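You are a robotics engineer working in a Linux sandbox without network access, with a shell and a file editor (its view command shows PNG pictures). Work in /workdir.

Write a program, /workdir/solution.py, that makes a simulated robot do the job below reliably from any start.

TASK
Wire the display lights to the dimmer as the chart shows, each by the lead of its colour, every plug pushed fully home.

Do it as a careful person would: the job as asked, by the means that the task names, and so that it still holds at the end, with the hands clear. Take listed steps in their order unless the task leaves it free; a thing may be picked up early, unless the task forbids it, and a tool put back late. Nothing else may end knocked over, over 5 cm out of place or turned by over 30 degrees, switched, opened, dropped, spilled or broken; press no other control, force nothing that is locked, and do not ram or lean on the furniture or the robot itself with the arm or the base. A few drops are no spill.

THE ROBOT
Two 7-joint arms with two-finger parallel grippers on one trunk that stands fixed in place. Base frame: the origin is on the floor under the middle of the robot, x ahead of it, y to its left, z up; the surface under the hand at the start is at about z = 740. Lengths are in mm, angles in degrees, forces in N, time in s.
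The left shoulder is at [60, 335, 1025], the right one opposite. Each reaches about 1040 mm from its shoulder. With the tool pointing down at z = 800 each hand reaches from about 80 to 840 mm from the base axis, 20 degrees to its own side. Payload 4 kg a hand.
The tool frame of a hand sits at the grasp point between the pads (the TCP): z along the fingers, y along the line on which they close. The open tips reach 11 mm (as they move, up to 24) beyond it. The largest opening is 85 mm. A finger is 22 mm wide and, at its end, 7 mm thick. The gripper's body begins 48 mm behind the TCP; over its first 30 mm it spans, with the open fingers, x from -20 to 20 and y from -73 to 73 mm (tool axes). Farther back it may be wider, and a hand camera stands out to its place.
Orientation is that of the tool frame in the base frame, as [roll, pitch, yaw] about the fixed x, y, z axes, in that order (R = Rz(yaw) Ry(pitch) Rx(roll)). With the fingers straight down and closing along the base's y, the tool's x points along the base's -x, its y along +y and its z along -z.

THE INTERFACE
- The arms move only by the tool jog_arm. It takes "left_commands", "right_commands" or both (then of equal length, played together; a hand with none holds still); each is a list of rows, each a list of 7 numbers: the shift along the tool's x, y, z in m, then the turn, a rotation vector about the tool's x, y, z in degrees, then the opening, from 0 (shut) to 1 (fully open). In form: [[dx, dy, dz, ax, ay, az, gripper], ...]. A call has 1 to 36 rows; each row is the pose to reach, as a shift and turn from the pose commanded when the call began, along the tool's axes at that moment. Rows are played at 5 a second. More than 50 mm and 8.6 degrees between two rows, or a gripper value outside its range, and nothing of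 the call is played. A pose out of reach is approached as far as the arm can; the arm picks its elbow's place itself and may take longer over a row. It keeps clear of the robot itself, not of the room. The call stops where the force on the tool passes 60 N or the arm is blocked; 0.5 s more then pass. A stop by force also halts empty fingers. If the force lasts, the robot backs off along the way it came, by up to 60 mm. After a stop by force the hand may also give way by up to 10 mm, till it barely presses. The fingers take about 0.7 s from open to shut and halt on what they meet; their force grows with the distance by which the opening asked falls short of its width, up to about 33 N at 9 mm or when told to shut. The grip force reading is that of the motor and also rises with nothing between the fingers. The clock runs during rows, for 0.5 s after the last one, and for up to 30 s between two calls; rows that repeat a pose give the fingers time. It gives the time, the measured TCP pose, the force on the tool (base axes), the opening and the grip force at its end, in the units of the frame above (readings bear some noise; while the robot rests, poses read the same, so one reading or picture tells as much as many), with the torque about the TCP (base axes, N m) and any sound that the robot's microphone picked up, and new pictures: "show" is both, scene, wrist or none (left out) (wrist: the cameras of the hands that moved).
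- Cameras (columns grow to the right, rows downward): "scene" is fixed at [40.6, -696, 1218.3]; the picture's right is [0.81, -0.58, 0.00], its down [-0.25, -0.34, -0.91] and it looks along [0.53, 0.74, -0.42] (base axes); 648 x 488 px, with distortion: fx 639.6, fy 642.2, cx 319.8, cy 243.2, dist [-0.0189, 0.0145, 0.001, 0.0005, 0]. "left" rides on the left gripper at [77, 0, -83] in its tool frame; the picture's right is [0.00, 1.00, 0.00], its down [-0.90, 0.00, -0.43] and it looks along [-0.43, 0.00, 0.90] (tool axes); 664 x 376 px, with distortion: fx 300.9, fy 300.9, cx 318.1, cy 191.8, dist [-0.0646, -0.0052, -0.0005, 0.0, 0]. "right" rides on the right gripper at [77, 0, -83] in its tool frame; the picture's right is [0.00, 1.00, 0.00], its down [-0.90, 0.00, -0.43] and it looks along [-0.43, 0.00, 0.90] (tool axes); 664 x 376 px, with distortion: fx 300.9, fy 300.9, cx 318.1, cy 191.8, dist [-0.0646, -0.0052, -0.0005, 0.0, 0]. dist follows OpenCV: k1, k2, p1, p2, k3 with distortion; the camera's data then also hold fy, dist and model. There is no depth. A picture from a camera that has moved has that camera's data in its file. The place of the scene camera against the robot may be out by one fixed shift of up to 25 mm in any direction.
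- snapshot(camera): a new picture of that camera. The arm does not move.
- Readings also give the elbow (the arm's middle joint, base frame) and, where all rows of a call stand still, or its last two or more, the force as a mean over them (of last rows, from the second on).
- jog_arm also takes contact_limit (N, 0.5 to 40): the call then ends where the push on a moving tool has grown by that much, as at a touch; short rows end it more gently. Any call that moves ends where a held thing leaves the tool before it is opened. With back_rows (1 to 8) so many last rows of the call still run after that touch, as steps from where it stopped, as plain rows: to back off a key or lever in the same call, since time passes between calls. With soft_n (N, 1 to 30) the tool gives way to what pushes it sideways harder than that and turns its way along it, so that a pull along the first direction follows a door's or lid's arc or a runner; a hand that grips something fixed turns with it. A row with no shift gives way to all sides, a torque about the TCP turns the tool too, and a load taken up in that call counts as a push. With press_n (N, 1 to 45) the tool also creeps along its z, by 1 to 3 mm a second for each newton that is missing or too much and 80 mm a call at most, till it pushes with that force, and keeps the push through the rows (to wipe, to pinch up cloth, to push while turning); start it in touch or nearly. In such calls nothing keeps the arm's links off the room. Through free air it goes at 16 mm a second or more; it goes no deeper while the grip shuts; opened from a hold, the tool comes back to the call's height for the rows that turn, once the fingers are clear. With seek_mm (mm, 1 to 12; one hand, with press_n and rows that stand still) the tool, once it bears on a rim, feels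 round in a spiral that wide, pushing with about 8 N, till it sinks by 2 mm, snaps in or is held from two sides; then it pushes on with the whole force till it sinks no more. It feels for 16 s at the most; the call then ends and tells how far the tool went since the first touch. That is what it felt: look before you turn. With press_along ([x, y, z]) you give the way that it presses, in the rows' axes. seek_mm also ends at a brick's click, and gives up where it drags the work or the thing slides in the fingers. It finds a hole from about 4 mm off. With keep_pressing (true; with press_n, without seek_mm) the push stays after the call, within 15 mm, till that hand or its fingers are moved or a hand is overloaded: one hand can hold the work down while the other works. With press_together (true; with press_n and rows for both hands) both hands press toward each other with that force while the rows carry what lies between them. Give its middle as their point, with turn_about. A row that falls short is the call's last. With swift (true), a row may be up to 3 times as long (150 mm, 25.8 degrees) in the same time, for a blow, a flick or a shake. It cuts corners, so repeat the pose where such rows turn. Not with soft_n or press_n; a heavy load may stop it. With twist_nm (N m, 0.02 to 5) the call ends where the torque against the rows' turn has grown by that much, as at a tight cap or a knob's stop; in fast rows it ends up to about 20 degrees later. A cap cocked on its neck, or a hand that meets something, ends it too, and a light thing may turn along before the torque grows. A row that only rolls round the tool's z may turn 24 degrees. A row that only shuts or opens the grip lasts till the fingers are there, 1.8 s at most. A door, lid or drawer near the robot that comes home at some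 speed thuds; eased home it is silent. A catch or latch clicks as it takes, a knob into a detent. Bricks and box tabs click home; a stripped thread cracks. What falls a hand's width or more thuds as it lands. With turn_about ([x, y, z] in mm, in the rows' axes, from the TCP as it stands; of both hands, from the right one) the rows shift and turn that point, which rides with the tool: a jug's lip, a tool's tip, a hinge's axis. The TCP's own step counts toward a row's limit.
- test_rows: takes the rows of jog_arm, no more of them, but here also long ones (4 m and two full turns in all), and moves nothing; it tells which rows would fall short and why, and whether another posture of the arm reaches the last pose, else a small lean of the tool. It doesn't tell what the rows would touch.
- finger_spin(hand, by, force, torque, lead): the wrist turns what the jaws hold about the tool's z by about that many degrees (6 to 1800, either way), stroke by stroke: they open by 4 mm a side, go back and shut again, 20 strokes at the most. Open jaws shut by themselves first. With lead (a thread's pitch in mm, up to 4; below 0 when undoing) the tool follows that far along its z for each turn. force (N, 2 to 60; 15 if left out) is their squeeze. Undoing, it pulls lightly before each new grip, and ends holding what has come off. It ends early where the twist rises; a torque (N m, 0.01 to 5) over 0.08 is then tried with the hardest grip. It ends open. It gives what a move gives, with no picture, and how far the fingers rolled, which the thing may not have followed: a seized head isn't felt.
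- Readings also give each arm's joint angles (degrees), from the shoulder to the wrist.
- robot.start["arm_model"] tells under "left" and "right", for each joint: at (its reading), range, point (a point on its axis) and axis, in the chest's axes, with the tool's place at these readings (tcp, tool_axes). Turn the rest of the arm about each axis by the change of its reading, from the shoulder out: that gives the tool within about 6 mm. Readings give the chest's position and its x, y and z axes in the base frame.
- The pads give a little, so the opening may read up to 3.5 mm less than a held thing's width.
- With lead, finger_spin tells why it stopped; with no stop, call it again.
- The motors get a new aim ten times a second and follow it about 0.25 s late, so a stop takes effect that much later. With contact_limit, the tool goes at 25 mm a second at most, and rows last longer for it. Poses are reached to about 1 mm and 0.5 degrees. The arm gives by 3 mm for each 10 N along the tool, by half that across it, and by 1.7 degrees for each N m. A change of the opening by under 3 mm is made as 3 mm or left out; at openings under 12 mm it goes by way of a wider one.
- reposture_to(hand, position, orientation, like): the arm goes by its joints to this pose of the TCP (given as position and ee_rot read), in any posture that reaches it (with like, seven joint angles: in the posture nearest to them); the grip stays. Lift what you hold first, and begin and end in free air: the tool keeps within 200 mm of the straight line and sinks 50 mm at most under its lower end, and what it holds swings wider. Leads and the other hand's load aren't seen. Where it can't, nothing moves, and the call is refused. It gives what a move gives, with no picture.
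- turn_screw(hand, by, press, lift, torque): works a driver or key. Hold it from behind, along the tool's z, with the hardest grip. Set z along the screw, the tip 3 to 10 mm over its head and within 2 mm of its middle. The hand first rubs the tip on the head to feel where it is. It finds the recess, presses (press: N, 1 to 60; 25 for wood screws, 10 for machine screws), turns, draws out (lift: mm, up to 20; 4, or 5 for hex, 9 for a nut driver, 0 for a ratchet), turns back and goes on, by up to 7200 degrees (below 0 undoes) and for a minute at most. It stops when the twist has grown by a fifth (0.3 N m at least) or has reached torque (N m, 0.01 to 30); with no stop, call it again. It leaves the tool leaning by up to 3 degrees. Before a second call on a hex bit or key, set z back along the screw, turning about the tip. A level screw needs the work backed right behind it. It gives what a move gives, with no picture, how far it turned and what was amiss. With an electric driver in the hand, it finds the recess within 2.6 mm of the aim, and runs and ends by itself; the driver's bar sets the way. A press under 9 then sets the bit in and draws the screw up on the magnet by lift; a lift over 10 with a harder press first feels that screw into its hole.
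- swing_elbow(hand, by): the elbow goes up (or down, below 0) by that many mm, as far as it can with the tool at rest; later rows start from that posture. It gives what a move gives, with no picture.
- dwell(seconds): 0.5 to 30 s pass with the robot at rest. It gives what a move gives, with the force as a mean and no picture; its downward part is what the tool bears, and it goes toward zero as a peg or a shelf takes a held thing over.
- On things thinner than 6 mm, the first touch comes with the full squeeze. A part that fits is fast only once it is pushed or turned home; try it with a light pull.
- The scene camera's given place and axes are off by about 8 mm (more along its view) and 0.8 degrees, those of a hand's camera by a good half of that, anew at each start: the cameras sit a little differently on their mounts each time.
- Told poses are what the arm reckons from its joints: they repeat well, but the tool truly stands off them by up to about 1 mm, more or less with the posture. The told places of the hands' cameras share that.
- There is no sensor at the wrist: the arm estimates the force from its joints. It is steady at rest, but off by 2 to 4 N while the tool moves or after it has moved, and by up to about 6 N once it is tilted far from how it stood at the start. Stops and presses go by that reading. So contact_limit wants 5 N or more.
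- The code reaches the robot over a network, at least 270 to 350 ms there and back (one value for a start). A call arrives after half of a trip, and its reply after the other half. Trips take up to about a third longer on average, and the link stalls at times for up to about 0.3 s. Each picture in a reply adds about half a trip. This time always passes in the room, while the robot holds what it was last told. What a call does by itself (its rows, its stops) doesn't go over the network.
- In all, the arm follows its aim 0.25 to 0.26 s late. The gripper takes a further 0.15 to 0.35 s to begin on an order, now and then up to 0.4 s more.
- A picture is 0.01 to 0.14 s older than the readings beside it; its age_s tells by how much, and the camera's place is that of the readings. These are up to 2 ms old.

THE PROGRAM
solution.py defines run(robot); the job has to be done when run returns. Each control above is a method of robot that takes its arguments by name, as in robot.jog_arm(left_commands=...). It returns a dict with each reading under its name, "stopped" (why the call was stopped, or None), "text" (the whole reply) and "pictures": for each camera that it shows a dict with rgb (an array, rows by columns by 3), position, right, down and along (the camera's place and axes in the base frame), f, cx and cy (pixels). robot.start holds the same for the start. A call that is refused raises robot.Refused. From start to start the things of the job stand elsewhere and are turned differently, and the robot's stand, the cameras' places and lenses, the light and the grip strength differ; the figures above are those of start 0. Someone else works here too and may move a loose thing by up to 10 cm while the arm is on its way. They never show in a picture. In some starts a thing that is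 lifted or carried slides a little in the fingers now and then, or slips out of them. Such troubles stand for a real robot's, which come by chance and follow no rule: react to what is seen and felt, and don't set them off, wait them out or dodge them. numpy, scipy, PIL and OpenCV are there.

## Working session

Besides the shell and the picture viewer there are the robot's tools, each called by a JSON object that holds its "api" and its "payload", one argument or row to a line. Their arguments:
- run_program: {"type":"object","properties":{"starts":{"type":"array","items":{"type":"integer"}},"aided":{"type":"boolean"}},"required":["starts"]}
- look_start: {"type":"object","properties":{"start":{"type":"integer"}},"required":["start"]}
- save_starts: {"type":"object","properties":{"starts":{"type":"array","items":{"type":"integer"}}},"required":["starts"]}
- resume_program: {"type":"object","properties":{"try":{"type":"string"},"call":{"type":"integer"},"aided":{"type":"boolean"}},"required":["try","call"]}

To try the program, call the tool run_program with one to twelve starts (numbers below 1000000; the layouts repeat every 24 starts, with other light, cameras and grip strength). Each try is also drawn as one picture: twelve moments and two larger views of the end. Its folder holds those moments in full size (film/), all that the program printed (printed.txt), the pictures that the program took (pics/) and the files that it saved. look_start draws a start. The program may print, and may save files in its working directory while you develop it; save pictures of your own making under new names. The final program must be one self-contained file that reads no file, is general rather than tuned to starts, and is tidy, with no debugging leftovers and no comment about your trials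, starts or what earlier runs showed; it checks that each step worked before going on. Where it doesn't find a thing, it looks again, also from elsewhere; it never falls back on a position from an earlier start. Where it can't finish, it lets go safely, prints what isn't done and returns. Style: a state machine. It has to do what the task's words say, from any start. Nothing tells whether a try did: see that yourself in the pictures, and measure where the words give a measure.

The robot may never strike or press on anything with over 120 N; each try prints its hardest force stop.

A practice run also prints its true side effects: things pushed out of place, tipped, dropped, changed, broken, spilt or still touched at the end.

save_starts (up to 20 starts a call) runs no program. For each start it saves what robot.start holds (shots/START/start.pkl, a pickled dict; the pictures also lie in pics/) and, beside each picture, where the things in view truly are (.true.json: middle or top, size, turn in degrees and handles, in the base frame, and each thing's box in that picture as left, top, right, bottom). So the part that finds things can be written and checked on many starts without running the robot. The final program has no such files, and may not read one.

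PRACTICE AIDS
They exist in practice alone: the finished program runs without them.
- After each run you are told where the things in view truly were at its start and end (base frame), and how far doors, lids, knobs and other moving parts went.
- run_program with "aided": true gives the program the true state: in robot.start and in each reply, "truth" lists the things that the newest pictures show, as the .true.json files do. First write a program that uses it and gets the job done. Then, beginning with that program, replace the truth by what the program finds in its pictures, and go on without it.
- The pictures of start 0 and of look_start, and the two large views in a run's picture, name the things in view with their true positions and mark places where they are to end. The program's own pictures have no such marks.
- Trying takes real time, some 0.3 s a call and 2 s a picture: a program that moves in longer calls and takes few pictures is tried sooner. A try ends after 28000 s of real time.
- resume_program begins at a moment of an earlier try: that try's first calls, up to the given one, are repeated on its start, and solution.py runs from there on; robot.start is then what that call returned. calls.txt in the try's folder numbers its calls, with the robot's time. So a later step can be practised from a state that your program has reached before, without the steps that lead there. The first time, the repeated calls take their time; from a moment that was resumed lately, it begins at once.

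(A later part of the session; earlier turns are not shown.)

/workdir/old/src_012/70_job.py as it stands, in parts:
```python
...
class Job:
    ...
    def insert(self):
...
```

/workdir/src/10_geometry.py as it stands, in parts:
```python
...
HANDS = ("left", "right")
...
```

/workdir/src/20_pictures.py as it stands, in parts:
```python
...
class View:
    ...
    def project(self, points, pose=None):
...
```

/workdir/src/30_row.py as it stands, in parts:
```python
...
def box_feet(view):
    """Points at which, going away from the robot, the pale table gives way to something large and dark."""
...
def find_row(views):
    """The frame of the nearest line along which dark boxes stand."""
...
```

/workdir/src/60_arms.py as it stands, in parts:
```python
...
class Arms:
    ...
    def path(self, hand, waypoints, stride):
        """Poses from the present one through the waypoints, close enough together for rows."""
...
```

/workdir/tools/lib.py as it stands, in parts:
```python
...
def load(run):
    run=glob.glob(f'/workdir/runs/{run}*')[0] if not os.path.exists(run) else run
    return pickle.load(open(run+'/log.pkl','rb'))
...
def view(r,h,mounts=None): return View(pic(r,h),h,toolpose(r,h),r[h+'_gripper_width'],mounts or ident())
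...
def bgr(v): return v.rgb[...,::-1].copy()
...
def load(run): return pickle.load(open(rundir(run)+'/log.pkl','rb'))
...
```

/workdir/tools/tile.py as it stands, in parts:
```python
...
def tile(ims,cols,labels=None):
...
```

{"api": "run_program", "payload": {
  "starts": [48,50,51,52,54,57,63,66,67,68,69,70],
  "aided": true
}}

```text
start 48: the program ran to its end; ended at 534 s after 157 calls; force stops 0; side effects: none; picture: runs/021_start48/film.png
truly, at the start (base frame, mm): red lead middle [337.0, 130.0, 743.0]; red plug middle [349.0, -14.0, 746.0], turned -165.0 degrees; red plug middle [399.0, 0.0, 746.0], turned -165.0 degrees; blue lead middle [486.0, -126.0, 743.0]; blue plug middle [441.0, 6.0, 746.0], turned 18.0 degrees; blue plug middle [491.0, 21.0, 746.0], turned 18.0 degrees; yellow lead middle [456.0, 229.0, 743.0]; yellow plug middle [441.0, 85.0, 746.0], turned -176.0 degrees; yellow plug middle [493.0, 89.0, 746.0], turned -176.0 degrees; black lead middle [342.0, -224.0, 743.0]; black plug middle [305.0, -84.0, 746.0], turned 4.0 degrees; black plug middle [357.0, -80.0, 746.0], turned 4.0 degrees
truly, at the end (base frame, mm): red lead middle [423.0, -30.0, 754.0]; red plug middle [546.0, -180.0, 770.0], turned -91.0 degrees; red plug middle [546.0, 60.0, 770.0], turned -90.0 degrees; blue lead middle [430.0, 158.0, 751.0]; blue plug middle [546.0, 320.0, 770.0], turned -89.0 degrees; blue plug middle [546.0, 20.0, 770.0], turned -90.0 degrees; yellow lead middle [449.0, -131.0, 756.0]; yellow plug middle [546.0, -320.0, 770.0], turned -91.0 degrees; yellow plug middle [546.0, -20.0, 770.0], turned -91.0 degrees; black lead middle [422.0, 33.0, 752.0]; black plug middle [546.0, 180.0, 770.0], turned -90.0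 degrees; black plug middle [546.0, -60.0, 770.0], turned -89.0 degrees
{'survey': 9, 'comb': 2, 'inspect': 1}

start 50: the program ran to its end; ended at 1420 s after 514 calls; force stops 0; side effects: none; picture: runs/021_start50/film.png
truly, at the start (base frame, mm): red lead middle [299.0, 303.0, 742.0]; red plug middle [324.0, 161.0, 746.0], turned -159.0 degrees; red plug middle [373.0, 179.0, 746.0], turned -159.0 degrees; blue lead middle [456.0, -70.0, 743.0]; blue plug middle [416.0, 69.0, 746.0], turned 6.0 degrees; blue plug middle [468.0, 74.0, 746.0], turned 6.0 degrees; yellow lead middle [526.0, 367.0, 743.0]; yellow plug middle [479.0, 231.0, 746.0], turned 171.0 degrees; yellow plug middle [530.0, 223.0, 746.0], turned 171.0 degrees; black lead middle [420.0, -226.0, 743.0]; black plug middle [348.0, -100.0, 746.0], turned 19.0 degrees; black plug middle [397.0, -83.0, 746.0], turned 19.0 degrees; wiring chart middle [790.0, 167.0, 873.0], turned -87.0 degrees
truly, at the end (base frame, mm): red lead middle [356.0, 117.0, 736.0]; red plug middle [261.0, 152.0, 588.0], turned -137.0 degrees; red plug middle [546.0, 110.0, 770.0], turned -90.0 degrees; blue lead middle [468.0, 165.0, 765.0]; blue plug middle [546.0, 370.0, 770.0], turned -89.0 degrees; blue plug middle [546.0, 70.0, 770.0], turned -90.0 degrees; yellow lead middle [468.0, -76.0, 760.0]; yellow plug middle [546.0, 30.0, 770.0], turned -90.0 degrees; yellow plug middle [546.0, -270.0, 770.0], turned -93.0 degrees; black lead middle [419.0, 113.0, 765.0]; black plug middle [546.0, 230.0, 770.0], turned -90.0 degrees; black plug middle [546.0, -10.0, 770.0], turned -91.0 degrees
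Not done: the red lead is not plugged into its light.
{'survey': 36, 'comb': 1, 'lay_down': 4, 'inspect': 18, 'reseat': 5, 'give_up_grasp': 1}

start 51: the program ran to its end; ended at 759 s after 199 calls; force stops 0; side effects: none; picture: runs/021_start51/film.png
truly, at the start (base frame, mm): red lead middle [608.0, 409.0, 743.0]; red plug middle [552.0, 275.0, 746.0], turned 167.0 degrees; red plug middle [603.0, 264.0, 746.0], turned 167.0 degrees; blue lead middle [641.0, -24.0, 743.0]; blue plug middle [560.0, 89.0, 746.0], turned 34.0 degrees; blue plug middle [603.0, 119.0, 746.0], turned 34.0 degrees; yellow lead middle [663.0, 322.0, 743.0]; yellow plug middle [614.0, 187.0, 746.0], turned 169.0 degrees; yellow plug middle [665.0, 177.0, 746.0], turned 169.0 degrees; black lead middle [423.0, -77.0, 738.0]; black plug middle [490.0, 51.0, 746.0], turned -38.0 degrees; black plug middle [531.0, 19.0, 746.0], turned -38.0 degrees
truly, at the end (base frame, mm): red lead middle [593.0, 51.0, 755.0]; red plug middle [696.0, -80.0, 770.0], turned -90.0 degrees; red plug middle [696.0, 159.0, 770.0], turned -89.0 degrees; blue lead middle [595.0, 234.0, 749.0]; blue plug middle [696.0, 420.0, 770.0], turned -90.0 degrees; blue plug middle [696.0, 119.0, 770.0], turned -89.0 degrees; yellow lead middle [589.0, -39.0, 751.0]; yellow plug middle [696.0, -219.0, 770.0], turned -92.0 degrees; yellow plug middle [696.0, 80.0, 769.0], turned -91.0 degrees; black lead middle [568.0, 144.0, 752.0]; black plug middle [696.0, 279.0, 770.0], turned -88.0 degrees; black plug middle [696.0, 40.0, 770.0], turned -90.0 degrees
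{'survey': 12, 'lay_down': 3, 'comb': 1, 'inspect': 1}

start 52: the program ran to its end; ended at 796 s after 228 calls; force stops 0; side effects: none; picture: runs/021_start52/film.png
truly, at the start (base frame, mm): red lead middle [413.0, 56.0, 743.0]; red plug middle [449.0, -84.0, 746.0], turned -155.0 degrees; red plug middle [496.0, -62.0, 746.0], turned -155.0 degrees; blue lead middle [610.0, -187.0, 743.0]; blue plug middle [573.0, -48.0, 746.0], turned 5.0 degrees; blue plug middle [625.0, -44.0, 746.0], turned 5.0 degrees; yellow lead middle [546.0, 162.0, 743.0]; yellow plug middle [573.0, 20.0, 746.0], turned -159.0 degrees; yellow plug middle [622.0, 39.0, 746.0], turned -159.0 degrees; black lead middle [457.0, -292.0, 743.0]; black plug middle [418.0, -153.0, 746.0], turned 5.0 degrees; black plug middle [470.0, -148.0, 746.0], turned 5.0 degrees
truly, at the end (base frame, mm): red lead middle [526.0, -98.0, 753.0]; red plug middle [646.0, -230.0, 770.0], turned -91.0 degrees; red plug middle [646.0, 9.0, 770.0], turned -89.0 degrees; blue lead middle [540.0, 92.0, 755.0]; blue plug middle [646.0, -30.0, 770.0], turned -90.0 degrees; blue plug middle [646.0, 269.0, 770.0], turned -88.0 degrees; yellow lead middle [583.0, -180.0, 761.0]; yellow plug middle [646.0, -370.0, 770.0], turned -90.0 degrees; yellow plug middle [646.0, -70.0, 770.0], turned -91.0 degrees; black lead middle [518.0, -3.0, 751.0]; black plug middle [646.0, 130.0, 770.0], turned -90.0 degrees; black plug middle [646.0, -110.0, 770.0], turned -90.0 degrees
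{'survey': 14, 'lay_down': 5, 'inspect': 1}

start 54: the program ran to its end; ended at 1025 s after 287 calls; force stops 0; side effects: none; picture: runs/021_start54/film.png
truly, at the start (base frame, mm): red lead middle [601.0, 351.0, 743.0]; red plug middle [604.0, 206.0, 746.0], turned -168.0 degrees; red plug middle [655.0, 216.0, 746.0], turned -168.0 degrees; blue lead middle [658.0, -236.0, 743.0]; blue plug middle [595.0, -111.0, 746.0], turned 20.0 degrees; blue plug middle [643.0, -88.0, 746.0], turned 15.0 degrees; yellow lead middle [661.0, 235.0, 743.0]; yellow plug middle [614.0, 102.0, 746.0], turned 166.0 degrees; yellow plug middle [664.0, 90.0, 746.0], turned 166.0 degrees; black lead middle [590.0, -275.0, 743.0]; black plug middle [497.0, -163.0, 746.0], turned 31.0 degrees; black plug middle [543.0, -138.0, 746.0], turned 29.0 degrees
truly, at the end (base frame, mm): red lead middle [634.0, 10.0, 770.0]; red plug middle [696.0, -130.0, 770.0], turned -90.0 degrees; red plug middle [696.0, 110.0, 769.0], turned -90.0 degrees; blue lead middle [640.0, 153.0, 770.0]; blue plug middle [696.0, 368.0, 770.0], turned -86.0 degrees; blue plug middle [696.0, 70.0, 770.0], turned -90.0 degrees; yellow lead middle [638.0, -64.0, 767.0]; yellow plug middle [696.0, -270.0, 770.0], turned -91.0 degrees; yellow plug middle [696.0, 30.0, 769.0], turned -92.0 degrees; black lead middle [575.0, 86.0, 749.0]; black plug middle [696.0, 230.0, 770.0], turned -90.0 degrees; black plug middle [696.0, -10.0, 770.0], turned -90.0 degrees
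{'survey': 18, 'lay_down': 6, 'withdraw': 1, 'inspect': 2, 'reseat': 2}

start 57: the program ran to its end; ended at 859 s after 239 calls; force stops 0; side effects: none; picture: runs/021_start57/film.png
truly, at the start (base frame, mm): red lead middle [440.0, 154.0, 742.0]; red plug middle [479.0, 15.0, 746.0], turned -154.0 degrees; red plug middle [526.0, 38.0, 746.0], turned -154.0 degrees; blue lead middle [649.0, -160.0, 743.0]; blue plug middle [573.0, -43.0, 746.0], turned 32.0 degrees; blue plug middle [617.0, -16.0, 746.0], turned 32.0 degrees; yellow lead middle [606.0, 245.0, 743.0]; yellow plug middle [565.0, 106.0, 746.0], turned 174.0 degrees; yellow plug middle [616.0, 100.0, 746.0], turned 174.0 degrees; black lead middle [519.0, -211.0, 743.0]; black plug middle [458.0, -80.0, 746.0], turned 15.0 degrees; black plug middle [508.0, -66.0, 746.0], turned 15.0 degrees
truly, at the end (base frame, mm): red lead middle [567.0, -109.0, 751.0]; red plug middle [696.0, -230.0, 770.0], turned -90.0 degrees; red plug middle [696.0, 10.0, 770.0], turned -90.0 degrees; blue lead middle [639.0, 53.0, 775.0]; blue plug middle [695.0, 268.0, 770.0], turned -86.0 degrees; blue plug middle [696.0, -30.0, 770.0], turned -90.0 degrees; yellow lead middle [643.0, -184.0, 768.0]; yellow plug middle [696.0, -70.0, 769.0], turned -90.0 degrees; yellow plug middle [696.0, -370.0, 770.0], turned -91.0 degrees; black lead middle [626.0, -47.0, 774.0]; black plug middle [696.0, 129.0, 770.0], turned -88.0 degrees; black plug middle [696.0, -110.0, 769.0], turned -90.0 degrees
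{'survey': 14, 'withdraw': 2, 'lay_down': 2, 'comb': 1, 'inspect': 2, 'reseat': 2}

start 63: the program ran to its end; ended at 705 s after 201 calls; force stops 0; side effects: none; picture: runs/021_start63/film.png
truly, at the start (base frame, mm): red lead middle [522.0, 351.0, 743.0]; red plug middle [499.0, 208.0, 746.0], turned -179.0 degrees; red plug middle [551.0, 210.0, 746.0], turned -179.0 degrees; blue lead middle [489.0, -66.0, 744.0]; blue plug middle [414.0, 55.0, 746.0], turned 22.0 degrees; blue plug middle [462.0, 74.0, 746.0], turned 22.0 degrees; yellow lead middle [587.0, 211.0, 773.0]; yellow plug middle [520.0, 97.0, 746.0], turned 161.0 degrees; yellow plug middle [569.0, 79.0, 746.0], turned 161.0 degrees; black lead middle [498.0, -193.0, 743.0]; black plug middle [456.0, -54.0, 746.0], turned 6.0 degrees; black plug middle [508.0, -49.0, 746.0], turned 6.0 degrees; wiring chart middle [862.0, 169.0, 873.0], turned -82.0 degrees
truly, at the end (base frame, mm): red lead middle [499.0, 27.0, 766.0]; red plug middle [596.0, -130.0, 770.0], turned -91.0 degrees; red plug middle [596.0, 109.0, 770.0], turned -89.0 degrees; blue lead middle [500.0, 176.0, 771.0]; blue plug middle [596.0, 369.0, 770.0], turned -89.0 degrees; blue plug middle [596.0, 70.0, 770.0], turned -90.0 degrees; yellow lead middle [507.0, -115.0, 761.0]; yellow plug middle [596.0, 29.0, 770.0], turned -89.0 degrees; yellow plug middle [596.0, -270.0, 770.0], turned 90.0 degrees; black lead middle [493.0, 97.0, 766.0]; black plug middle [596.0, -10.0, 770.0], turned -91.0 degrees; black plug middle [596.0, 230.0, 770.0], turned -89.0 degrees
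{'survey': 11, 'lay_down': 1, 'comb': 2, 'hand_over': 1, 'give_up_grasp': 1, 'inspect': 1}

start 66: the program ran to its end; ended at 614 s after 163 calls; force stops 0; side effects: none; picture: runs/021_start66/film.png
truly, at the start (base frame, mm): red lead middle [565.0, 230.0, 744.0]; red plug middle [488.0, 118.0, 748.0], turned 167.0 degrees; red plug middle [547.0, 75.0, 746.0], turned 163.0 degrees; blue lead middle [650.0, -311.0, 743.0]; blue plug middle [618.0, -173.0, 746.0], turned 7.0 degrees; blue plug middle [666.0, -166.0, 746.0], turned 3.0 degrees; yellow lead middle [521.0, 148.0, 743.0]; yellow plug middle [551.0, 7.0, 746.0], turned -159.0 degrees; yellow plug middle [599.0, 28.0, 746.0], turned -163.0 degrees; black lead middle [619.0, -200.0, 743.0]; black plug middle [574.0, -63.0, 746.0], turned 7.0 degrees; black plug middle [625.0, -55.0, 746.0], turned 7.0 degrees
truly, at the end (base frame, mm): red lead middle [606.0, 4.0, 759.0]; red plug middle [696.0, -180.0, 770.0], turned -92.0 degrees; red plug middle [696.0, 60.0, 770.0], turned -91.0 degrees; blue lead middle [607.0, 147.0, 764.0]; blue plug middle [696.0, 319.0, 770.0], turned -89.0 degrees; blue plug middle [696.0, 20.0, 770.0], turned -89.0 degrees; yellow lead middle [578.0, -167.0, 750.0]; yellow plug middle [696.0, -320.0, 770.0], turned -90.0 degrees; yellow plug middle [696.0, -20.0, 770.0], turned -90.0 degrees; black lead middle [603.0, 78.0, 763.0]; black plug middle [696.0, 180.0, 770.0], turned 90.0 degrees; black plug middle [696.0, -60.0, 770.0], turned -91.0 degrees
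{'survey': 10, 'lay_down': 1, 'inspect': 1}

start 67: the program ran to its end; ended at 1432 s after 395 calls; force stops 0; side effects: none; picture: runs/021_start67/film.png
truly, at the start (base frame, mm): red lead middle [409.0, 227.0, 743.0]; red plug middle [466.0, 96.0, 746.0], turned -144.0 degrees; red plug middle [494.0, 112.0, 746.0], turned -161.0 degrees; blue lead middle [622.0, -271.0, 743.0]; blue plug middle [571.0, -143.0, 746.0], turned 23.0 degrees; blue plug middle [619.0, -123.0, 746.0], turned 23.0 degrees; yellow lead middle [456.0, 69.0, 743.0]; yellow plug middle [474.0, -70.0, 746.0], turned -157.0 degrees; yellow plug middle [527.0, -61.0, 746.0], turned -163.0 degrees; black lead middle [382.0, -316.0, 741.0]; black plug middle [419.0, -176.0, 746.0], turned -25.0 degrees; black plug middle [466.0, -198.0, 746.0], turned -25.0 degrees
truly, at the end (base frame, mm): red lead middle [541.0, 106.0, 747.0]; red plug middle [478.0, 64.0, 746.0], turned -151.0 degrees; red plug middle [646.0, -40.0, 770.0], turned -90.0 degrees; blue lead middle [545.0, 62.0, 761.0]; blue plug middle [646.0, -80.0, 769.0], turned -90.0 degrees; blue plug middle [646.0, 220.0, 769.0], turned -90.0 degrees; yellow lead middle [481.0, -14.0, 749.0]; yellow plug middle [375.0, -124.0, 746.0], turned -179.0 degrees; yellow plug middle [646.0, -120.0, 770.0], turned -91.0 degrees; black lead middle [484.0, -264.0, 747.0]; black plug middle [419.0, -173.0, 746.0], turned -38.0 degrees; black plug middle [646.0, -160.0, 770.0], turned -90.0 degrees
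Not done: the red lead is not plugged into its light.
Not done: the yellow lead is not plugged into its light.
Not done: the black lead is not plugged into its light.
{'survey': 18, 'lay_down': 12, 'withdraw': 9}

start 68: the program ran to its end; ended at 817 s after 242 calls; force stops 0; side effects: none; picture: runs/021_start68/film.png
truly, at the start (base frame, mm): red lead middle [353.0, 14.0, 742.0]; red plug middle [400.0, -123.0, 746.0], turned -151.0 degrees; red plug middle [445.0, -98.0, 746.0], turned -151.0 degrees; blue lead middle [524.0, -351.0, 743.0]; blue plug middle [524.0, -205.0, 746.0], turned -2.0 degrees; blue plug middle [573.0, -217.0, 746.0], turned -9.0 degrees; yellow lead middle [507.0, 83.0, 743.0]; yellow plug middle [491.0, -61.0, 746.0], turned -176.0 degrees; yellow plug middle [542.0, -57.0, 746.0], turned -176.0 degrees; black lead middle [478.0, -407.0, 743.0]; black plug middle [393.0, -287.0, 746.0], turned 26.0 degrees; black plug middle [440.0, -271.0, 746.0], turned 23.0 degrees
truly, at the end (base frame, mm): red lead middle [476.0, -141.0, 753.0]; red plug middle [596.0, -280.0, 770.0], turned -91.0 degrees; red plug middle [596.0, -40.0, 770.0], turned -90.0 degrees; blue lead middle [482.0, 55.0, 751.0]; blue plug middle [596.0, 219.0, 770.0], turned -89.0 degrees; blue plug middle [596.0, -80.0, 770.0], turned -90.0 degrees; yellow lead middle [591.0, -294.0, 789.0]; yellow plug middle [596.0, -420.0, 770.0], turned -90.0 degrees; yellow plug middle [595.0, -121.0, 769.0], turned -87.0 degrees; black lead middle [499.0, -68.0, 754.0]; black plug middle [594.0, -160.0, 771.0], turned -90.0 degrees; black plug middle [596.0, 80.0, 770.0], turned -90.0 degrees
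{'survey': 17, 'lay_down': 2, 'give_up_grasp': 2, 'inspect': 3, 'reseat': 2}

start 69: the program ran to its end; ended at 174 s after 55 calls; force stops 0; side effects: none; picture: runs/021_start69/film.png
truly, at the start (base frame, mm): red lead middle [563.0, 134.0, 743.0]; red plug middle [465.0, 28.0, 746.0], turned 148.0 degrees; red plug middle [509.0, 0.0, 746.0], turned 148.0 degrees; blue lead middle [579.0, -211.0, 743.0]; blue plug middle [564.0, -64.0, 746.0], turned -17.0 degrees; blue plug middle [613.0, -79.0, 746.0], turned -17.0 degrees; yellow lead middle [723.0, 96.0, 779.0]; yellow plug middle [632.0, 13.0, 746.0], turned 147.0 degrees; yellow plug middle [676.0, -15.0, 746.0], turned 147.0 degrees; black lead middle [433.0, -371.0, 740.0]; black plug middle [499.0, -242.0, 746.0], turned -37.0 degrees; black plug middle [540.0, -274.0, 746.0], turned -37.0 degrees
truly, at the end (base frame, mm): red lead middle [563.0, 134.0, 743.0]; red plug middle [465.0, 28.0, 746.0], turned 148.0 degrees; red plug middle [509.0, 0.0, 746.0], turned 148.0 degrees; blue lead middle [579.0, -211.0, 743.0]; blue plug middle [564.0, -64.0, 746.0], turned -17.0 degrees; blue plug middle [613.0, -79.0, 746.0], turned -17.0 degrees; yellow lead middle [723.0, 96.0, 779.0]; yellow plug middle [632.0, 13.0, 746.0], turned 147.0 degrees; yellow plug middle [676.0, -15.0, 746.0], turned 147.0 degrees; black lead middle [433.0, -371.0, 740.0]; black plug middle [499.0, -242.0, 746.0], turned -37.0 degrees; black plug middle [540.0, -274.0, 746.0], turned -37.0 degrees
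Not done: no lead is plugged in, as the sockets and the chart could not be made out.
{}

start 70: the program ran to its end; ended at 1513 s after 426 calls; force stops 0; side effects: none; picture: runs/021_start70/film.png
truly, at the start (base frame, mm): red lead middle [453.0, 277.0, 743.0]; red plug middle [412.0, 138.0, 746.0], turned 174.0 degrees; red plug middle [464.0, 133.0, 746.0], turned 174.0 degrees; blue lead middle [499.0, -287.0, 743.0]; blue plug middle [526.0, -145.0, 746.0], turned -21.0 degrees; blue plug middle [574.0, -163.0, 746.0], turned -21.0 degrees; yellow lead middle [576.0, 184.0, 743.0]; yellow plug middle [536.0, 61.0, 746.0], turned 150.0 degrees; yellow plug middle [581.0, 36.0, 746.0], turned 150.0 degrees; black lead middle [375.0, -166.0, 743.0]; black plug middle [366.0, -22.0, 746.0], turned -7.0 degrees; black plug middle [418.0, -28.0, 746.0], turned -7.0 degrees; wiring chart middle [874.0, -142.0, 873.0], turned -95.0 degrees
truly, at the end (base frame, mm): red lead middle [519.0, -37.0, 763.0]; red plug middle [596.0, -230.0, 770.0], turned -91.0 degrees; red plug middle [596.0, 10.0, 770.0], turned -91.0 degrees; blue lead middle [523.0, 103.0, 758.0]; blue plug middle [596.0, 269.0, 770.0], turned -89.0 degrees; blue plug middle [596.0, -30.0, 770.0], turned -90.0 degrees; yellow lead middle [535.0, -246.0, 758.0]; yellow plug middle [595.0, -370.0, 771.0], turned 89.0 degrees; yellow plug middle [596.0, -70.0, 770.0], turned -90.0 degrees; black lead middle [469.0, 9.0, 753.0]; black plug middle [596.0, 130.0, 770.0], turned -89.0 degrees; black plug middle [596.0, -110.0, 770.0], turned -91.0 degrees
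{'survey': 23, 'lay_down': 10, 'give_up_grasp': 1, 'withdraw': 3, 'hand_over': 1, 'inspect': 2, 'reseat': 2}
```

```bash
cd /workdir; cat runs/021_start69/notes.txt | cut -c1-260; cat src/30_row.py
```

```text
0 STATE take_posture
5 STATE locate_row
6 STATE measure_sockets
21 row [399.2 -18.6 740. ] -21.91 [('r', -554.8, 2)]
21 STATE measure_sockets
37 row [420.9 -27.3 740. ] -24.6 [('f', 46.6, 3), ('r', -583.1, 4)]
37 STATE measure_sockets
53 row [341.4  11.1 740. ] -16.15 [('r', -545.6, 3), ('r', -594.1, 4), ('r', -640.6, 3)]
53 STATE finish


# ---------------------------------------------------------------------------
# The row of boxes and its sockets. The row's frame stands on the table in the
# plane of the boxes' fronts: x into the boxes, y along them, z up.
# ---------------------------------------------------------------------------

SOCKET_HEIGHT = 30.0


def box_feet(view):
    """Points at which, going away from the robot, the pale table gives way to something large and dark."""
    xs, ys = np.arange(250.0, 1000.0, 1.0), np.arange(-800.0, 800.0, 2.0)
    points = grid(level_pose([0.0, 0.0, TABLE], 0.0), xs, ys, 0.0)
    grey, seen = view.sample(view.grey, points), view.sample(view.unhidden(16), points) > 0.99
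    dark = cv2.morphologyEx(((grey < 0.55) & seen).astype(np.uint8), cv2.MORPH_OPEN, np.ones((21, 13), np.uint8))
    pale = ndimage.uniform_filter1d(((grey > 0.62) & seen).astype(float), 24, axis=0)
    step = np.gradient(ndimage.gaussian_filter(grey, 1.0), axis=0)
    feet = [[xs[i - 4 + np.argmin(step[i - 4:i + 16, j])], ys[j], TABLE]
            for i, j in np.argwhere(np.diff(dark.astype(int), axis=0) > 0)
            if 20 <= i < len(xs) - 20 and pale[i - 20, j] > 0.4]
    return np.array(feet).reshape(-1, 3)


def find_row(views):
    """The frame of the nearest line along which dark boxes stand."""
    feet = np.concatenate([box_feet(view) for view in views])
    lines = [np.abs(feet @ heading(yaw) - depth) < 6 for yaw in np.arange(-30.0, 30.1, 1.0)
             for depth in np.unique(np.round(feet @ heading(yaw) / 4) * 4)]
    lines = [line for line in lines if line.sum() >= 60]
    if not lines:
        return None
    nearest = np.median(feet[min(lines, key=lambda line: np.median(feet[line, 0])), 0])
    feet = feet[max((line for line in lines if np.median(feet[line, 0]) < nearest + 60), key=np.sum)]
    slope, depth = np.polyfit(feet[:, 1], feet[:, 0], 1)
    return level_pose([depth, 0.0, TABLE], -np.degrees(np.arctan(slope)))


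def table_depth(views, row):
    """How far the pale table top reaches from the row toward the robot, as far as these views show it."""
    xs, ys = np.arange(-450.0, -150.0), np.arange(-280.0, 280.0, 4.0)
    strips = [view.sample(view.grey, grid(row, xs, row.local(view.pose.p)[1] + ys, 0.0)) for view in views]
    profile = np.median(np.hstack(strips), 1)
    return -float(xs[np.argmax(profile > 0.82 * np.median(profile[-60:]))])


def socket_patterns(kind, pitch):
    """The look of a socket's mouth and of its rim, as two orthonormal patterns with no mean."""
    y, z = np.meshgrid(np.arange(-26, 27) * pitch, np.arange(-15, 16) * pitch, indexing="ij")
    outside = np.hypot(y, z) - 3.1 if kind == "round" else np.maximum(np.abs(y) - 6.5, np.abs(z) - 2.8)
    looks = [np.ones_like(y), 1 / (1 + np.exp(outside / 0.45)), np.exp(-0.5 * ((outside - 0.8) / 0.8) ** 2)]
    patterns = np.linalg.qr(np.stack(looks, -1).reshape(-1, 3))[0].T
    return patterns[1:].reshape(2, *y.shape).astype(np.float32)


def find_sockets(view, row):
    """The empty sockets in one view of the row's front, each as its kind and its pixel."""
    pitch = 0.4
    ys = row.local(view.pose.p)[1] + np.arange(-230.0, 230.0, pitch)
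    zs = SOCKET_HEIGHT + np.arange(-16.0, 16.0, pitch)
    points = grid(row, 0.0, ys, zs)
    image = np.log(view.sample(view.balanced, points) + 0.2)
    usable = cv2.erode(view.sample(view.unhidden(6), points), np.ones((53, 31), np.uint8), borderValue=0) > 0.99
    sight = points - view.pose.p
    usable &= (sight @ row.R[:, 0] > 0.45 * np.linalg.norm(sight, axis=-1)) & (np.abs(zs - SOCKET_HEIGHT) < 7)
    found = []
    for kind in ("round", "flat"):
        patterns = socket_patterns(kind, pitch)
        window = np.ones_like(patterns[0])
        spread = cv2.filter2D(image ** 2, -1, window) - cv2.filter2D(image, -1, window) ** 2 / window.size
        explained = sum(cv2.filter2D(image, -1, pattern) ** 2 for pattern in patterns).sum(2)
        score = explained / (spread.sum(2) + 1e-4 * window.size)
        for i, j in np.argwhere(usable & (score > 0.5) & (score == ndimage.maximum_filter(score, 21))):
            point = row.apply([0.0, ys[i] + pitch * peak_offset(*score[i - 1:i + 2, j]),
                               zs[j] + pitch * peak_offset(*score[i, j - 1:j + 2])])
            found.append((score[i, j], kind, point))
    kept = []
    for _, kind, point in sorted(found, key=lambda entry: -entry[0]):
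        if all(np.linalg.norm(point - other) > 15 for _, other in kept):
            kept.append((kind, point))
    return [(kind, view.project(point)) for kind, point in kept]


def finger_marks(views):
    """Where one hand's open fingers end in its pictures: (point from the told camera, picture axis, pixel)."""
    view, marks = views[0], []
    grey = np.percentile([each.grey for each in views], 85, axis=0)
    pad, tip = view.opening / 2, tip_reach(view.opening)
    for side in (1, -1):
        column, line = np.round(view.project(view.tool.apply([0.0, side * (pad + 3), tip]), view.told)).astype(int)
        window = grey[line - 50:line + 50, column + side * 60:column - side * 60:-side]
        pieces = ndimage.label(cv2.morphologyEx((window < 0.5).astype(np.uint8), cv2.MORPH_OPEN, disc(3)))[0]
        finger = np.argwhere(pieces == np.bincount(pieces[-1], minlength=2)[1:].argmax() + 1)
        top, inner = finger[:, 0].min(), finger[:, 1].max()
        if top < 6 or inner > window.shape[1] - 7:
            continue
        down = -np.gradient(window[top - 5:top + 5, finger[finger[:, 0] <= top + 1, 1]].mean(1))
        inward = np.gradient(window[finger[finger[:, 1] == inner, 0], inner - 4:inner + 6].mean(0))
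        marks += [([10.0, side * (pad + 3.5), tip - 0.7], 1, line - 50 + top - 5 + peak(down)),
                  ([-10.0, side * pad, tip - 2.0], 0, column + side * (60 - (inner - 4 + peak(inward))))]
    return [(np.mean([each.told.local(each.tool.apply(point)) for each in views], 0), axis, pixel)
            for point, axis, pixel in marks]


@dataclass(eq=False)
class Socket:
    along: float                    # its place along the row
    sightings: list = field(default_factory=list)
    kinds: list = field(default_factory=list)
    filled: bool = False

    @property
    def kind(self):
        return max(("flat", "round"), key=self.kinds.count)


def group_sightings(row, views, trust_depth):
    """The sockets that at least two of these views show, from left to right."""
    sockets = []
    for view in views:
        feet = row.local(box_feet(view))[:, 0] if not trust_depth else np.zeros(0)
        feet = feet[np.abs(feet) < 20]
        front = row.shifted(row.R[:, 0] * (np.median(feet) if len(feet) > 15 else 0.0))
        for kind, pixel in find_sockets(view, front):
            along = row.local(view.on_plane(pixel, front.p, front.R[:, 0]))[1]
            socket = next((socket for socket in sockets if abs(socket.along - along) < 14), None)
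            if socket is None:
                sockets.append(socket := Socket(along))
            socket.sightings.append((view, pixel))
            socket.kinds.append(kind)
    return sorted((socket for socket in sockets if len(socket.sightings) > 1), key=lambda socket: -socket.along)


def adjust(row, sockets, marks, mounts):
    """Fits the row, its sockets and the mounts of both cameras to all sightings and finger marks."""
    origin = level_pose(np.zeros(3), 0.0)

    def unpack(values):
        fitted = {hand: origin.nudged(values[6 * k:6 * k + 6]) for k, hand in enumerate(HANDS)}
        return fitted, row.nudged([values[12], 0.0, 0.0, 0.0, 0.0, values[13]]), values[14:]

    def misses(values):
        fitted, frame, places = unpack(values)
        return np.reshape([view.project(frame.apply([0.0, along, SOCKET_HEIGHT]), view.told @ fitted[view.hand]) - pixel
                           for socket, along in zip(sockets, places) for view, pixel in socket.sightings], (-1, 2))

    def residuals(values):
        fitted = unpack(values)[0]
        fingers = [view.project(point, fitted[view.hand])[axis] - pixel
                   for view, found in marks for point, axis, pixel in found]
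        priors = values / np.r_[[20, 20, 30, 2, 2, 2] * 2, np.full(len(values) - 12, 1e3)]
        return np.r_[misses(values).ravel(), fingers, priors[:14]]

    start = np.r_[np.zeros(14), [socket.along for socket in sockets]]
    best = least_squares(residuals, least_squares(residuals, start, loss="soft_l1").x, loss="cauchy", f_scale=1.0).x
    errors = iter(np.linalg.norm(misses(best), axis=1))
    fitted, frame, places = unpack(best)
    mounts.update(fitted)
    for socket, along in zip(sockets, places):
        socket.along = along
        socket.sightings = [sighting for sighting in socket.sightings if next(errors) < 2.5]
    return frame


def measure_row(row, views, mounts):
    """Calibrates the cameras and measures the row; returns it with the sockets that were seen well."""
    by_hand = [[view for view in views if view.hand == hand] for hand in HANDS]
    marks = [(own[0], finger_marks(own)) for own in by_hand if own]
    sockets = []
    for stage in range(3):
        row = adjust(row, sockets, marks, mounts)
        if stage < 2:
            sockets = group_sightings(row, views, trust_depth=stage > 0)
    return row, [socket for socket in sockets if len(socket.sightings) > 1]
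```

```bash
cd /workdir && cat src/20_pictures.py src/35_chart.py; cat tools/tile.py 2>/dev/null | head -30; ls tools/__pycache__ 2>/dev/null; python -c "
import sys; sys.path.insert(0,'/workdir/tools')
import tile; print(tile.__file__)"
```

```text
# ---------------------------------------------------------------------------
# Pictures
# ---------------------------------------------------------------------------

class View:
    """One picture of a hand's camera, with the place from which it was taken."""

    def __init__(self, picture, hand, tool, opening, mounts):
        self.rgb = np.asarray(picture["rgb"])
        self.hand, self.tool, self.opening, self.mounts = hand, tool, opening, mounts
        axes = np.array([picture["right"], picture["down"], picture["along"]], float).T
        self.told = Pose(np.array(picture["position"], float), Rotation.from_matrix(axes).as_matrix())
        self.focal = np.array([picture["f"], picture.get("fy", picture["f"])], float)
        self.centre = np.array([picture["cx"], picture["cy"]], float)
        self.distortion = np.array(picture.get("dist", np.zeros(5)), float)

    @property
    def pose(self):
        """The camera's place, corrected by what is known of its mount."""
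        return self.told @ self.mounts[self.hand]

    def project(self, points, pose=None):
        local = (pose or self.pose).local(points)
        depth = np.maximum(local[..., 2], 1e-3)
        x, y = np.clip(local[..., 0] / depth, -1.5, 1.5), np.clip(local[..., 1] / depth, -1.0, 1.0)
        k1, k2, p1, p2, k3 = self.distortion
        r2 = x * x + y * y
        gain = 1 + r2 * (k1 + r2 * (k2 + r2 * k3))
        bent = np.stack([x * gain + 2 * p1 * x * y + p2 * (r2 + 2 * x * x),
                         y * gain + p1 * (r2 + 2 * y * y) + 2 * p2 * x * y], -1)
        return bent * self.focal + self.centre

    def on_plane(self, pixels, origin, normal):
        """Where the rays through these pixels meet a plane."""
        pixels = np.asarray(pixels, float)
        matrix = np.array([[self.focal[0], 0, self.centre[0]], [0, self.focal[1], self.centre[1]], [0, 0, 1]])
        flat = cv2.undistortPoints(pixels.reshape(-1, 1, 2), matrix, self.distortion).reshape(-1, 2)
        pose = self.pose
        rays = np.c_[flat, np.ones(len(flat))] @ pose.R.T
        points = pose.p + rays * (((origin - pose.p) @ normal) / (rays @ normal))[:, None]
        return points.reshape(pixels.shape[:-1] + (3,))

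    @property
    def table_points(self):
        """For each pixel, where its ray meets the plane of the table."""
        pixels = np.moveaxis(np.mgrid[:self.rgb.shape[0], :self.rgb.shape[1]][::-1], 0, -1)
        return self.on_plane(pixels, UP * TABLE, UP)

    def sample(self, image, points):
        """An image of this view, read off at a grid of points in space; zero outside it."""
        pixels = self.project(points).astype(np.float32)
        return cv2.remap(image, pixels[..., 0], pixels[..., 1], cv2.INTER_LINEAR)

    def covered_by(self, parts, margin=0):
        """The pixels that these convex parts cover."""
        mask = np.zeros(self.rgb.shape[:2], np.uint8)
        for part in parts:
            if self.pose.local(part)[:, 2].min() > 10:
                cv2.fillConvexPoly(mask, cv2.convexHull(np.round(self.project(part)).astype(np.int32)), 1)
        return cv2.dilate(mask, disc(margin)) > 0

    def unhidden(self, margin):
        """One where the picture shows the room, zero at its rim and on the fingers."""
        mask = ~self.covered_by([self.tool.apply(part) for part in finger_parts(self.opening)], margin)
        mask[:2] = mask[-2:] = mask[:, :2] = mask[:, -2:] = False
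        return mask.astype(np.float32)

    @cached_property
    def balanced(self):
        """The picture, scaled so that the pale table top reads one in each channel."""
        image = cv2.GaussianBlur(self.rgb.astype(np.float32), (0, 0), 0.6)
        pixels = image[:260:3, ::3].reshape(-1, 3)
        light = pixels.sum(1)
        low, high = np.percentile(light, [55, 92])
        return image / np.median(pixels[(light >= low) & (light <= high)], 0)

    @cached_property
    def grey(self):
        return self.balanced.mean(2)

    @cached_property
    def colours(self):
        """For each colour of lead, how much of each pixel it covers."""
        red, green, blue = np.moveaxis(self.balanced + 0.02, 2, 0)
        tints = {"red": (red - green) / (red + green), "blue": (blue - red) / (blue + red),
                 "yellow": (green - blue) / (green + blue)}
        shares = {colour: np.clip((tint - 0.05) / 0.34, 0, 1) for colour, tint in tints.items()}
        shares["red"] *= np.clip(1 - 2 * shares["yellow"], 0, 1)
        bright = self.balanced.max(2)
        ground = cv2.morphologyEx(cv2.blur(bright, (3, 3)), cv2.MORPH_CLOSE, np.ones((51, 51), np.uint8))
        shares["black"] = np.clip((0.72 - bright / (ground + 0.01)) / 0.38, 0, 1) * np.clip(1.3 - 2 * np.max([*shares.values()], 0), 0, 1)
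        return shares


def disc(radius):
    return cv2.getStructuringElement(cv2.MORPH_ELLIPSE, (2 * int(radius) + 1,) * 2)


def grid(frame, xs, ys, zs):
    """Points along two of a frame's axes; the third is given as one number."""
    return frame.apply(np.stack(np.meshgrid(xs, ys, zs, indexing="ij"), -1).squeeze())


def peak_offset(before, at, after):
    return 0.5 * (before - after) / min(before - 2 * at + after, -1e-9)


def peak(profile):
    """Where a profile is highest, to a fraction of a step."""
    k = 1 + int(np.argmax(profile[1:-1]))
    return k + float(np.clip(peak_offset(*profile[k - 1:k + 2]), -1, 1))
# ---------------------------------------------------------------------------
# The chart. Each of its four lines has a bar in a lead's colour, between the
# number of a dimmer socket and the name of a light. These are matched with
# the lettering over the sockets.
# ---------------------------------------------------------------------------

def bar_ends(share):
    """The two ends, the chart's left one first, of the largest level bar in a colour's share of a picture."""
    count, labels, stats, _ = cv2.connectedComponentsWithStats((share > 0.4).astype(np.uint8))
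    bars = [k for k in range(1, count) if stats[k, 2] > max(50, 2.2 * stats[k, 3]) and stats[k, 4] > 3 * stats[k, 2]]
    if not bars:
        return None
    y, x = np.nonzero(labels == max(bars, key=lambda k: stats[k, 4]))
    ends = np.array([x.max(), x.min()], float)
    return np.c_[ends, np.polyval(np.polyfit(x, y, 1), ends)]


def chart_lines(view, row):
    """For each line of the chart, from the top: its colour, and a straightened picture of it, left to right."""
    behind = view.unhidden(3) * (row.local(view.table_points)[..., 0] > 130)
    ends = {colour: bar_ends(view.colours[colour] * behind) for colour in view.colours if colour != "black"}
    if any(found is None for found in ends.values()):
        return []
    colours, readings = sorted(ends, key=lambda colour: -ends[colour][:, 1].mean()), []
    for gap in range(4):
        order = colours[:gap] + ["black"] + colours[gap:]
        corners = lattice([order.index(colour) for colour in colours], (0, 1))[:, ::-1]
        pixels = np.concatenate([ends[colour] for colour in colours])
        matrix = cv2.findHomography(corners, pixels)[0]
        if matrix is None:
            continue
        miss = np.abs(cv2.perspectiveTransform(corners[None], matrix)[0] - pixels).mean()
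        strips = [cv2.warpPerspective(view.grey, matrix @ [[1 / 150, 0, -1.0], [0, 1 / 50, line - 0.6], [0, 0, 1]],
                                      (450, 60), flags=cv2.INTER_LINEAR | cv2.WARP_INVERSE_MAP) for line in range(4)]
        black = strips[gap][18:42, 170:280].min(0).max() / (np.median(strips[gap][:, 170:280]) + 0.01)
        readings.append((miss / 4 + black, list(zip(order, strips))))
    flaw, lines = min(readings, key=lambda reading: reading[0], default=(1.0, []))
    return lines if flaw < 0.85 else []


def lettering(socket, row, half_width):
    """The writing over a socket, dark on pale, from the view that faces it best."""
    view = min((view for view, _ in socket.sightings), key=lambda view: abs(row.local(view.pose.p)[1] - socket.along))
    ys = socket.along + np.arange(half_width, -half_width, -0.5)
    writing, bare = (view.sample(view.grey, grid(row, 0.0, ys, zs)).T for zs in (np.arange(57.0, 38.0, -0.5), (35, 36)))
    return writing if writing.mean() < bare.mean() else -writing


def resemblance(writing, picture):
    """How well this writing, at whatever size, is found in a picture."""
    sizes = [(round(writing.shape[1] * scale), round(writing.shape[0] * scale * aspect))
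             for scale in np.geomspace(0.45, 1.25, 20) for aspect in (0.8, 0.9, 1.0, 1.12, 1.25)]
    return max(cv2.matchTemplate(picture, cv2.resize(writing, size, interpolation=cv2.INTER_AREA),
                                 cv2.TM_CCOEFF_NORMED).max()
               for size in sizes if size[0] < picture.shape[1] and size[1] < picture.shape[0])


def read_wiring(view, row, sockets):
    """The dimmer's and the light's socket for each colour, and how well the worst name matched."""
    first = min(range(5), key=lambda k: sockets[k].along - sockets[k + 3].along)
    dimmer, lights = sockets[first:first + 4], sockets[:first] + sockets[first + 4:]
    lines = chart_lines(view, row)
    if not lines:
        return {}, 0.0
    numbers = np.array([[resemblance(lettering(socket, row, 7.0), strip[:, 116:148]) for socket in dimmer]
                        for _, strip in lines]) + 0.3 * np.eye(4)
    names = np.array([[resemblance(lettering(socket, row, 29.0), strip[:, 300:]) for socket in lights]
                      for _, strip in lines])
    orders, each = list(itertools.permutations(range(4))), np.arange(4)
    choices = [(a, b) for a in orders for b in orders if all(dimmer[i].kind == lights[j].kind for i, j in zip(a, b))]
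    if not choices:
        return {}, 0.0
    a, b = max(choices, key=lambda choice: numbers[each, choice[0]].sum() + names[each, choice[1]].sum())
    return {colour: (dimmer[i], lights[j]) for (colour, _), i, j in zip(lines, a, b)}, float(names[each, b].min())


import sys, numpy as np, cv2
def tile(ims,cols,labels=None):
    H=max(i.shape[0] for i in ims);W=max(i.shape[1] for i in ims)
    rows=(len(ims)+cols-1)//cols
    out=np.zeros((rows*H,cols*W,3),np.uint8)
    for k,i in enumerate(ims):
        i=i.copy()
        if i.ndim==2: i=cv2.cvtColor(i,cv2.COLOR_GRAY2BGR)
        if labels: cv2.putText(i,str(labels[k]),(3,16),0,0.55,(0,0,255),2)
        out[k//cols*H:k//cols*H+i.shape[0],k%cols*W:k%cols*W+i.shape[1]]=i
    return out
if __name__=='__main__':
    fs=sys.argv[3:]
    cv2.imwrite(sys.argv[1],tile([cv2.imread(f) for f in fs],int(sys.argv[2]),[f.split('/')[-1][:-4] for f in fs]))
/workdir/tools/tile.py
```

```bash
cd /workdir && cat > /tmp/v1.py <<'EOF'
exec(open('/workdir/tools/lib.py').read())
L=load('021_start69'); r=L[6]
ims=[]
for h in HANDS:
    v=view(r,h); im=bgr(v)
    f=box_feet(v)
    for p in v.project(f): cv2.circle(im,tuple(int(x) for x in p),1,(0,0,255),-1)
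    ims.append(im); print(h,len(f),np.percentile(v.rgb,[5,50,95]))
    ims.append((np.clip(v.grey,0,1.3)/1.3*255).astype(np.uint8))
row=find_row([view(r,h) for h in HANDS]); print(row.p,row.yaw)
cv2.imwrite('view/a.png',tile(ims,2))
EOF
python /tmp/v1.py
```

```text
left 280 [ 27. 173. 247.]
right 329 [ 27. 169. 219.]
[318.28   0.   740.  ] -12.62292232954177
```

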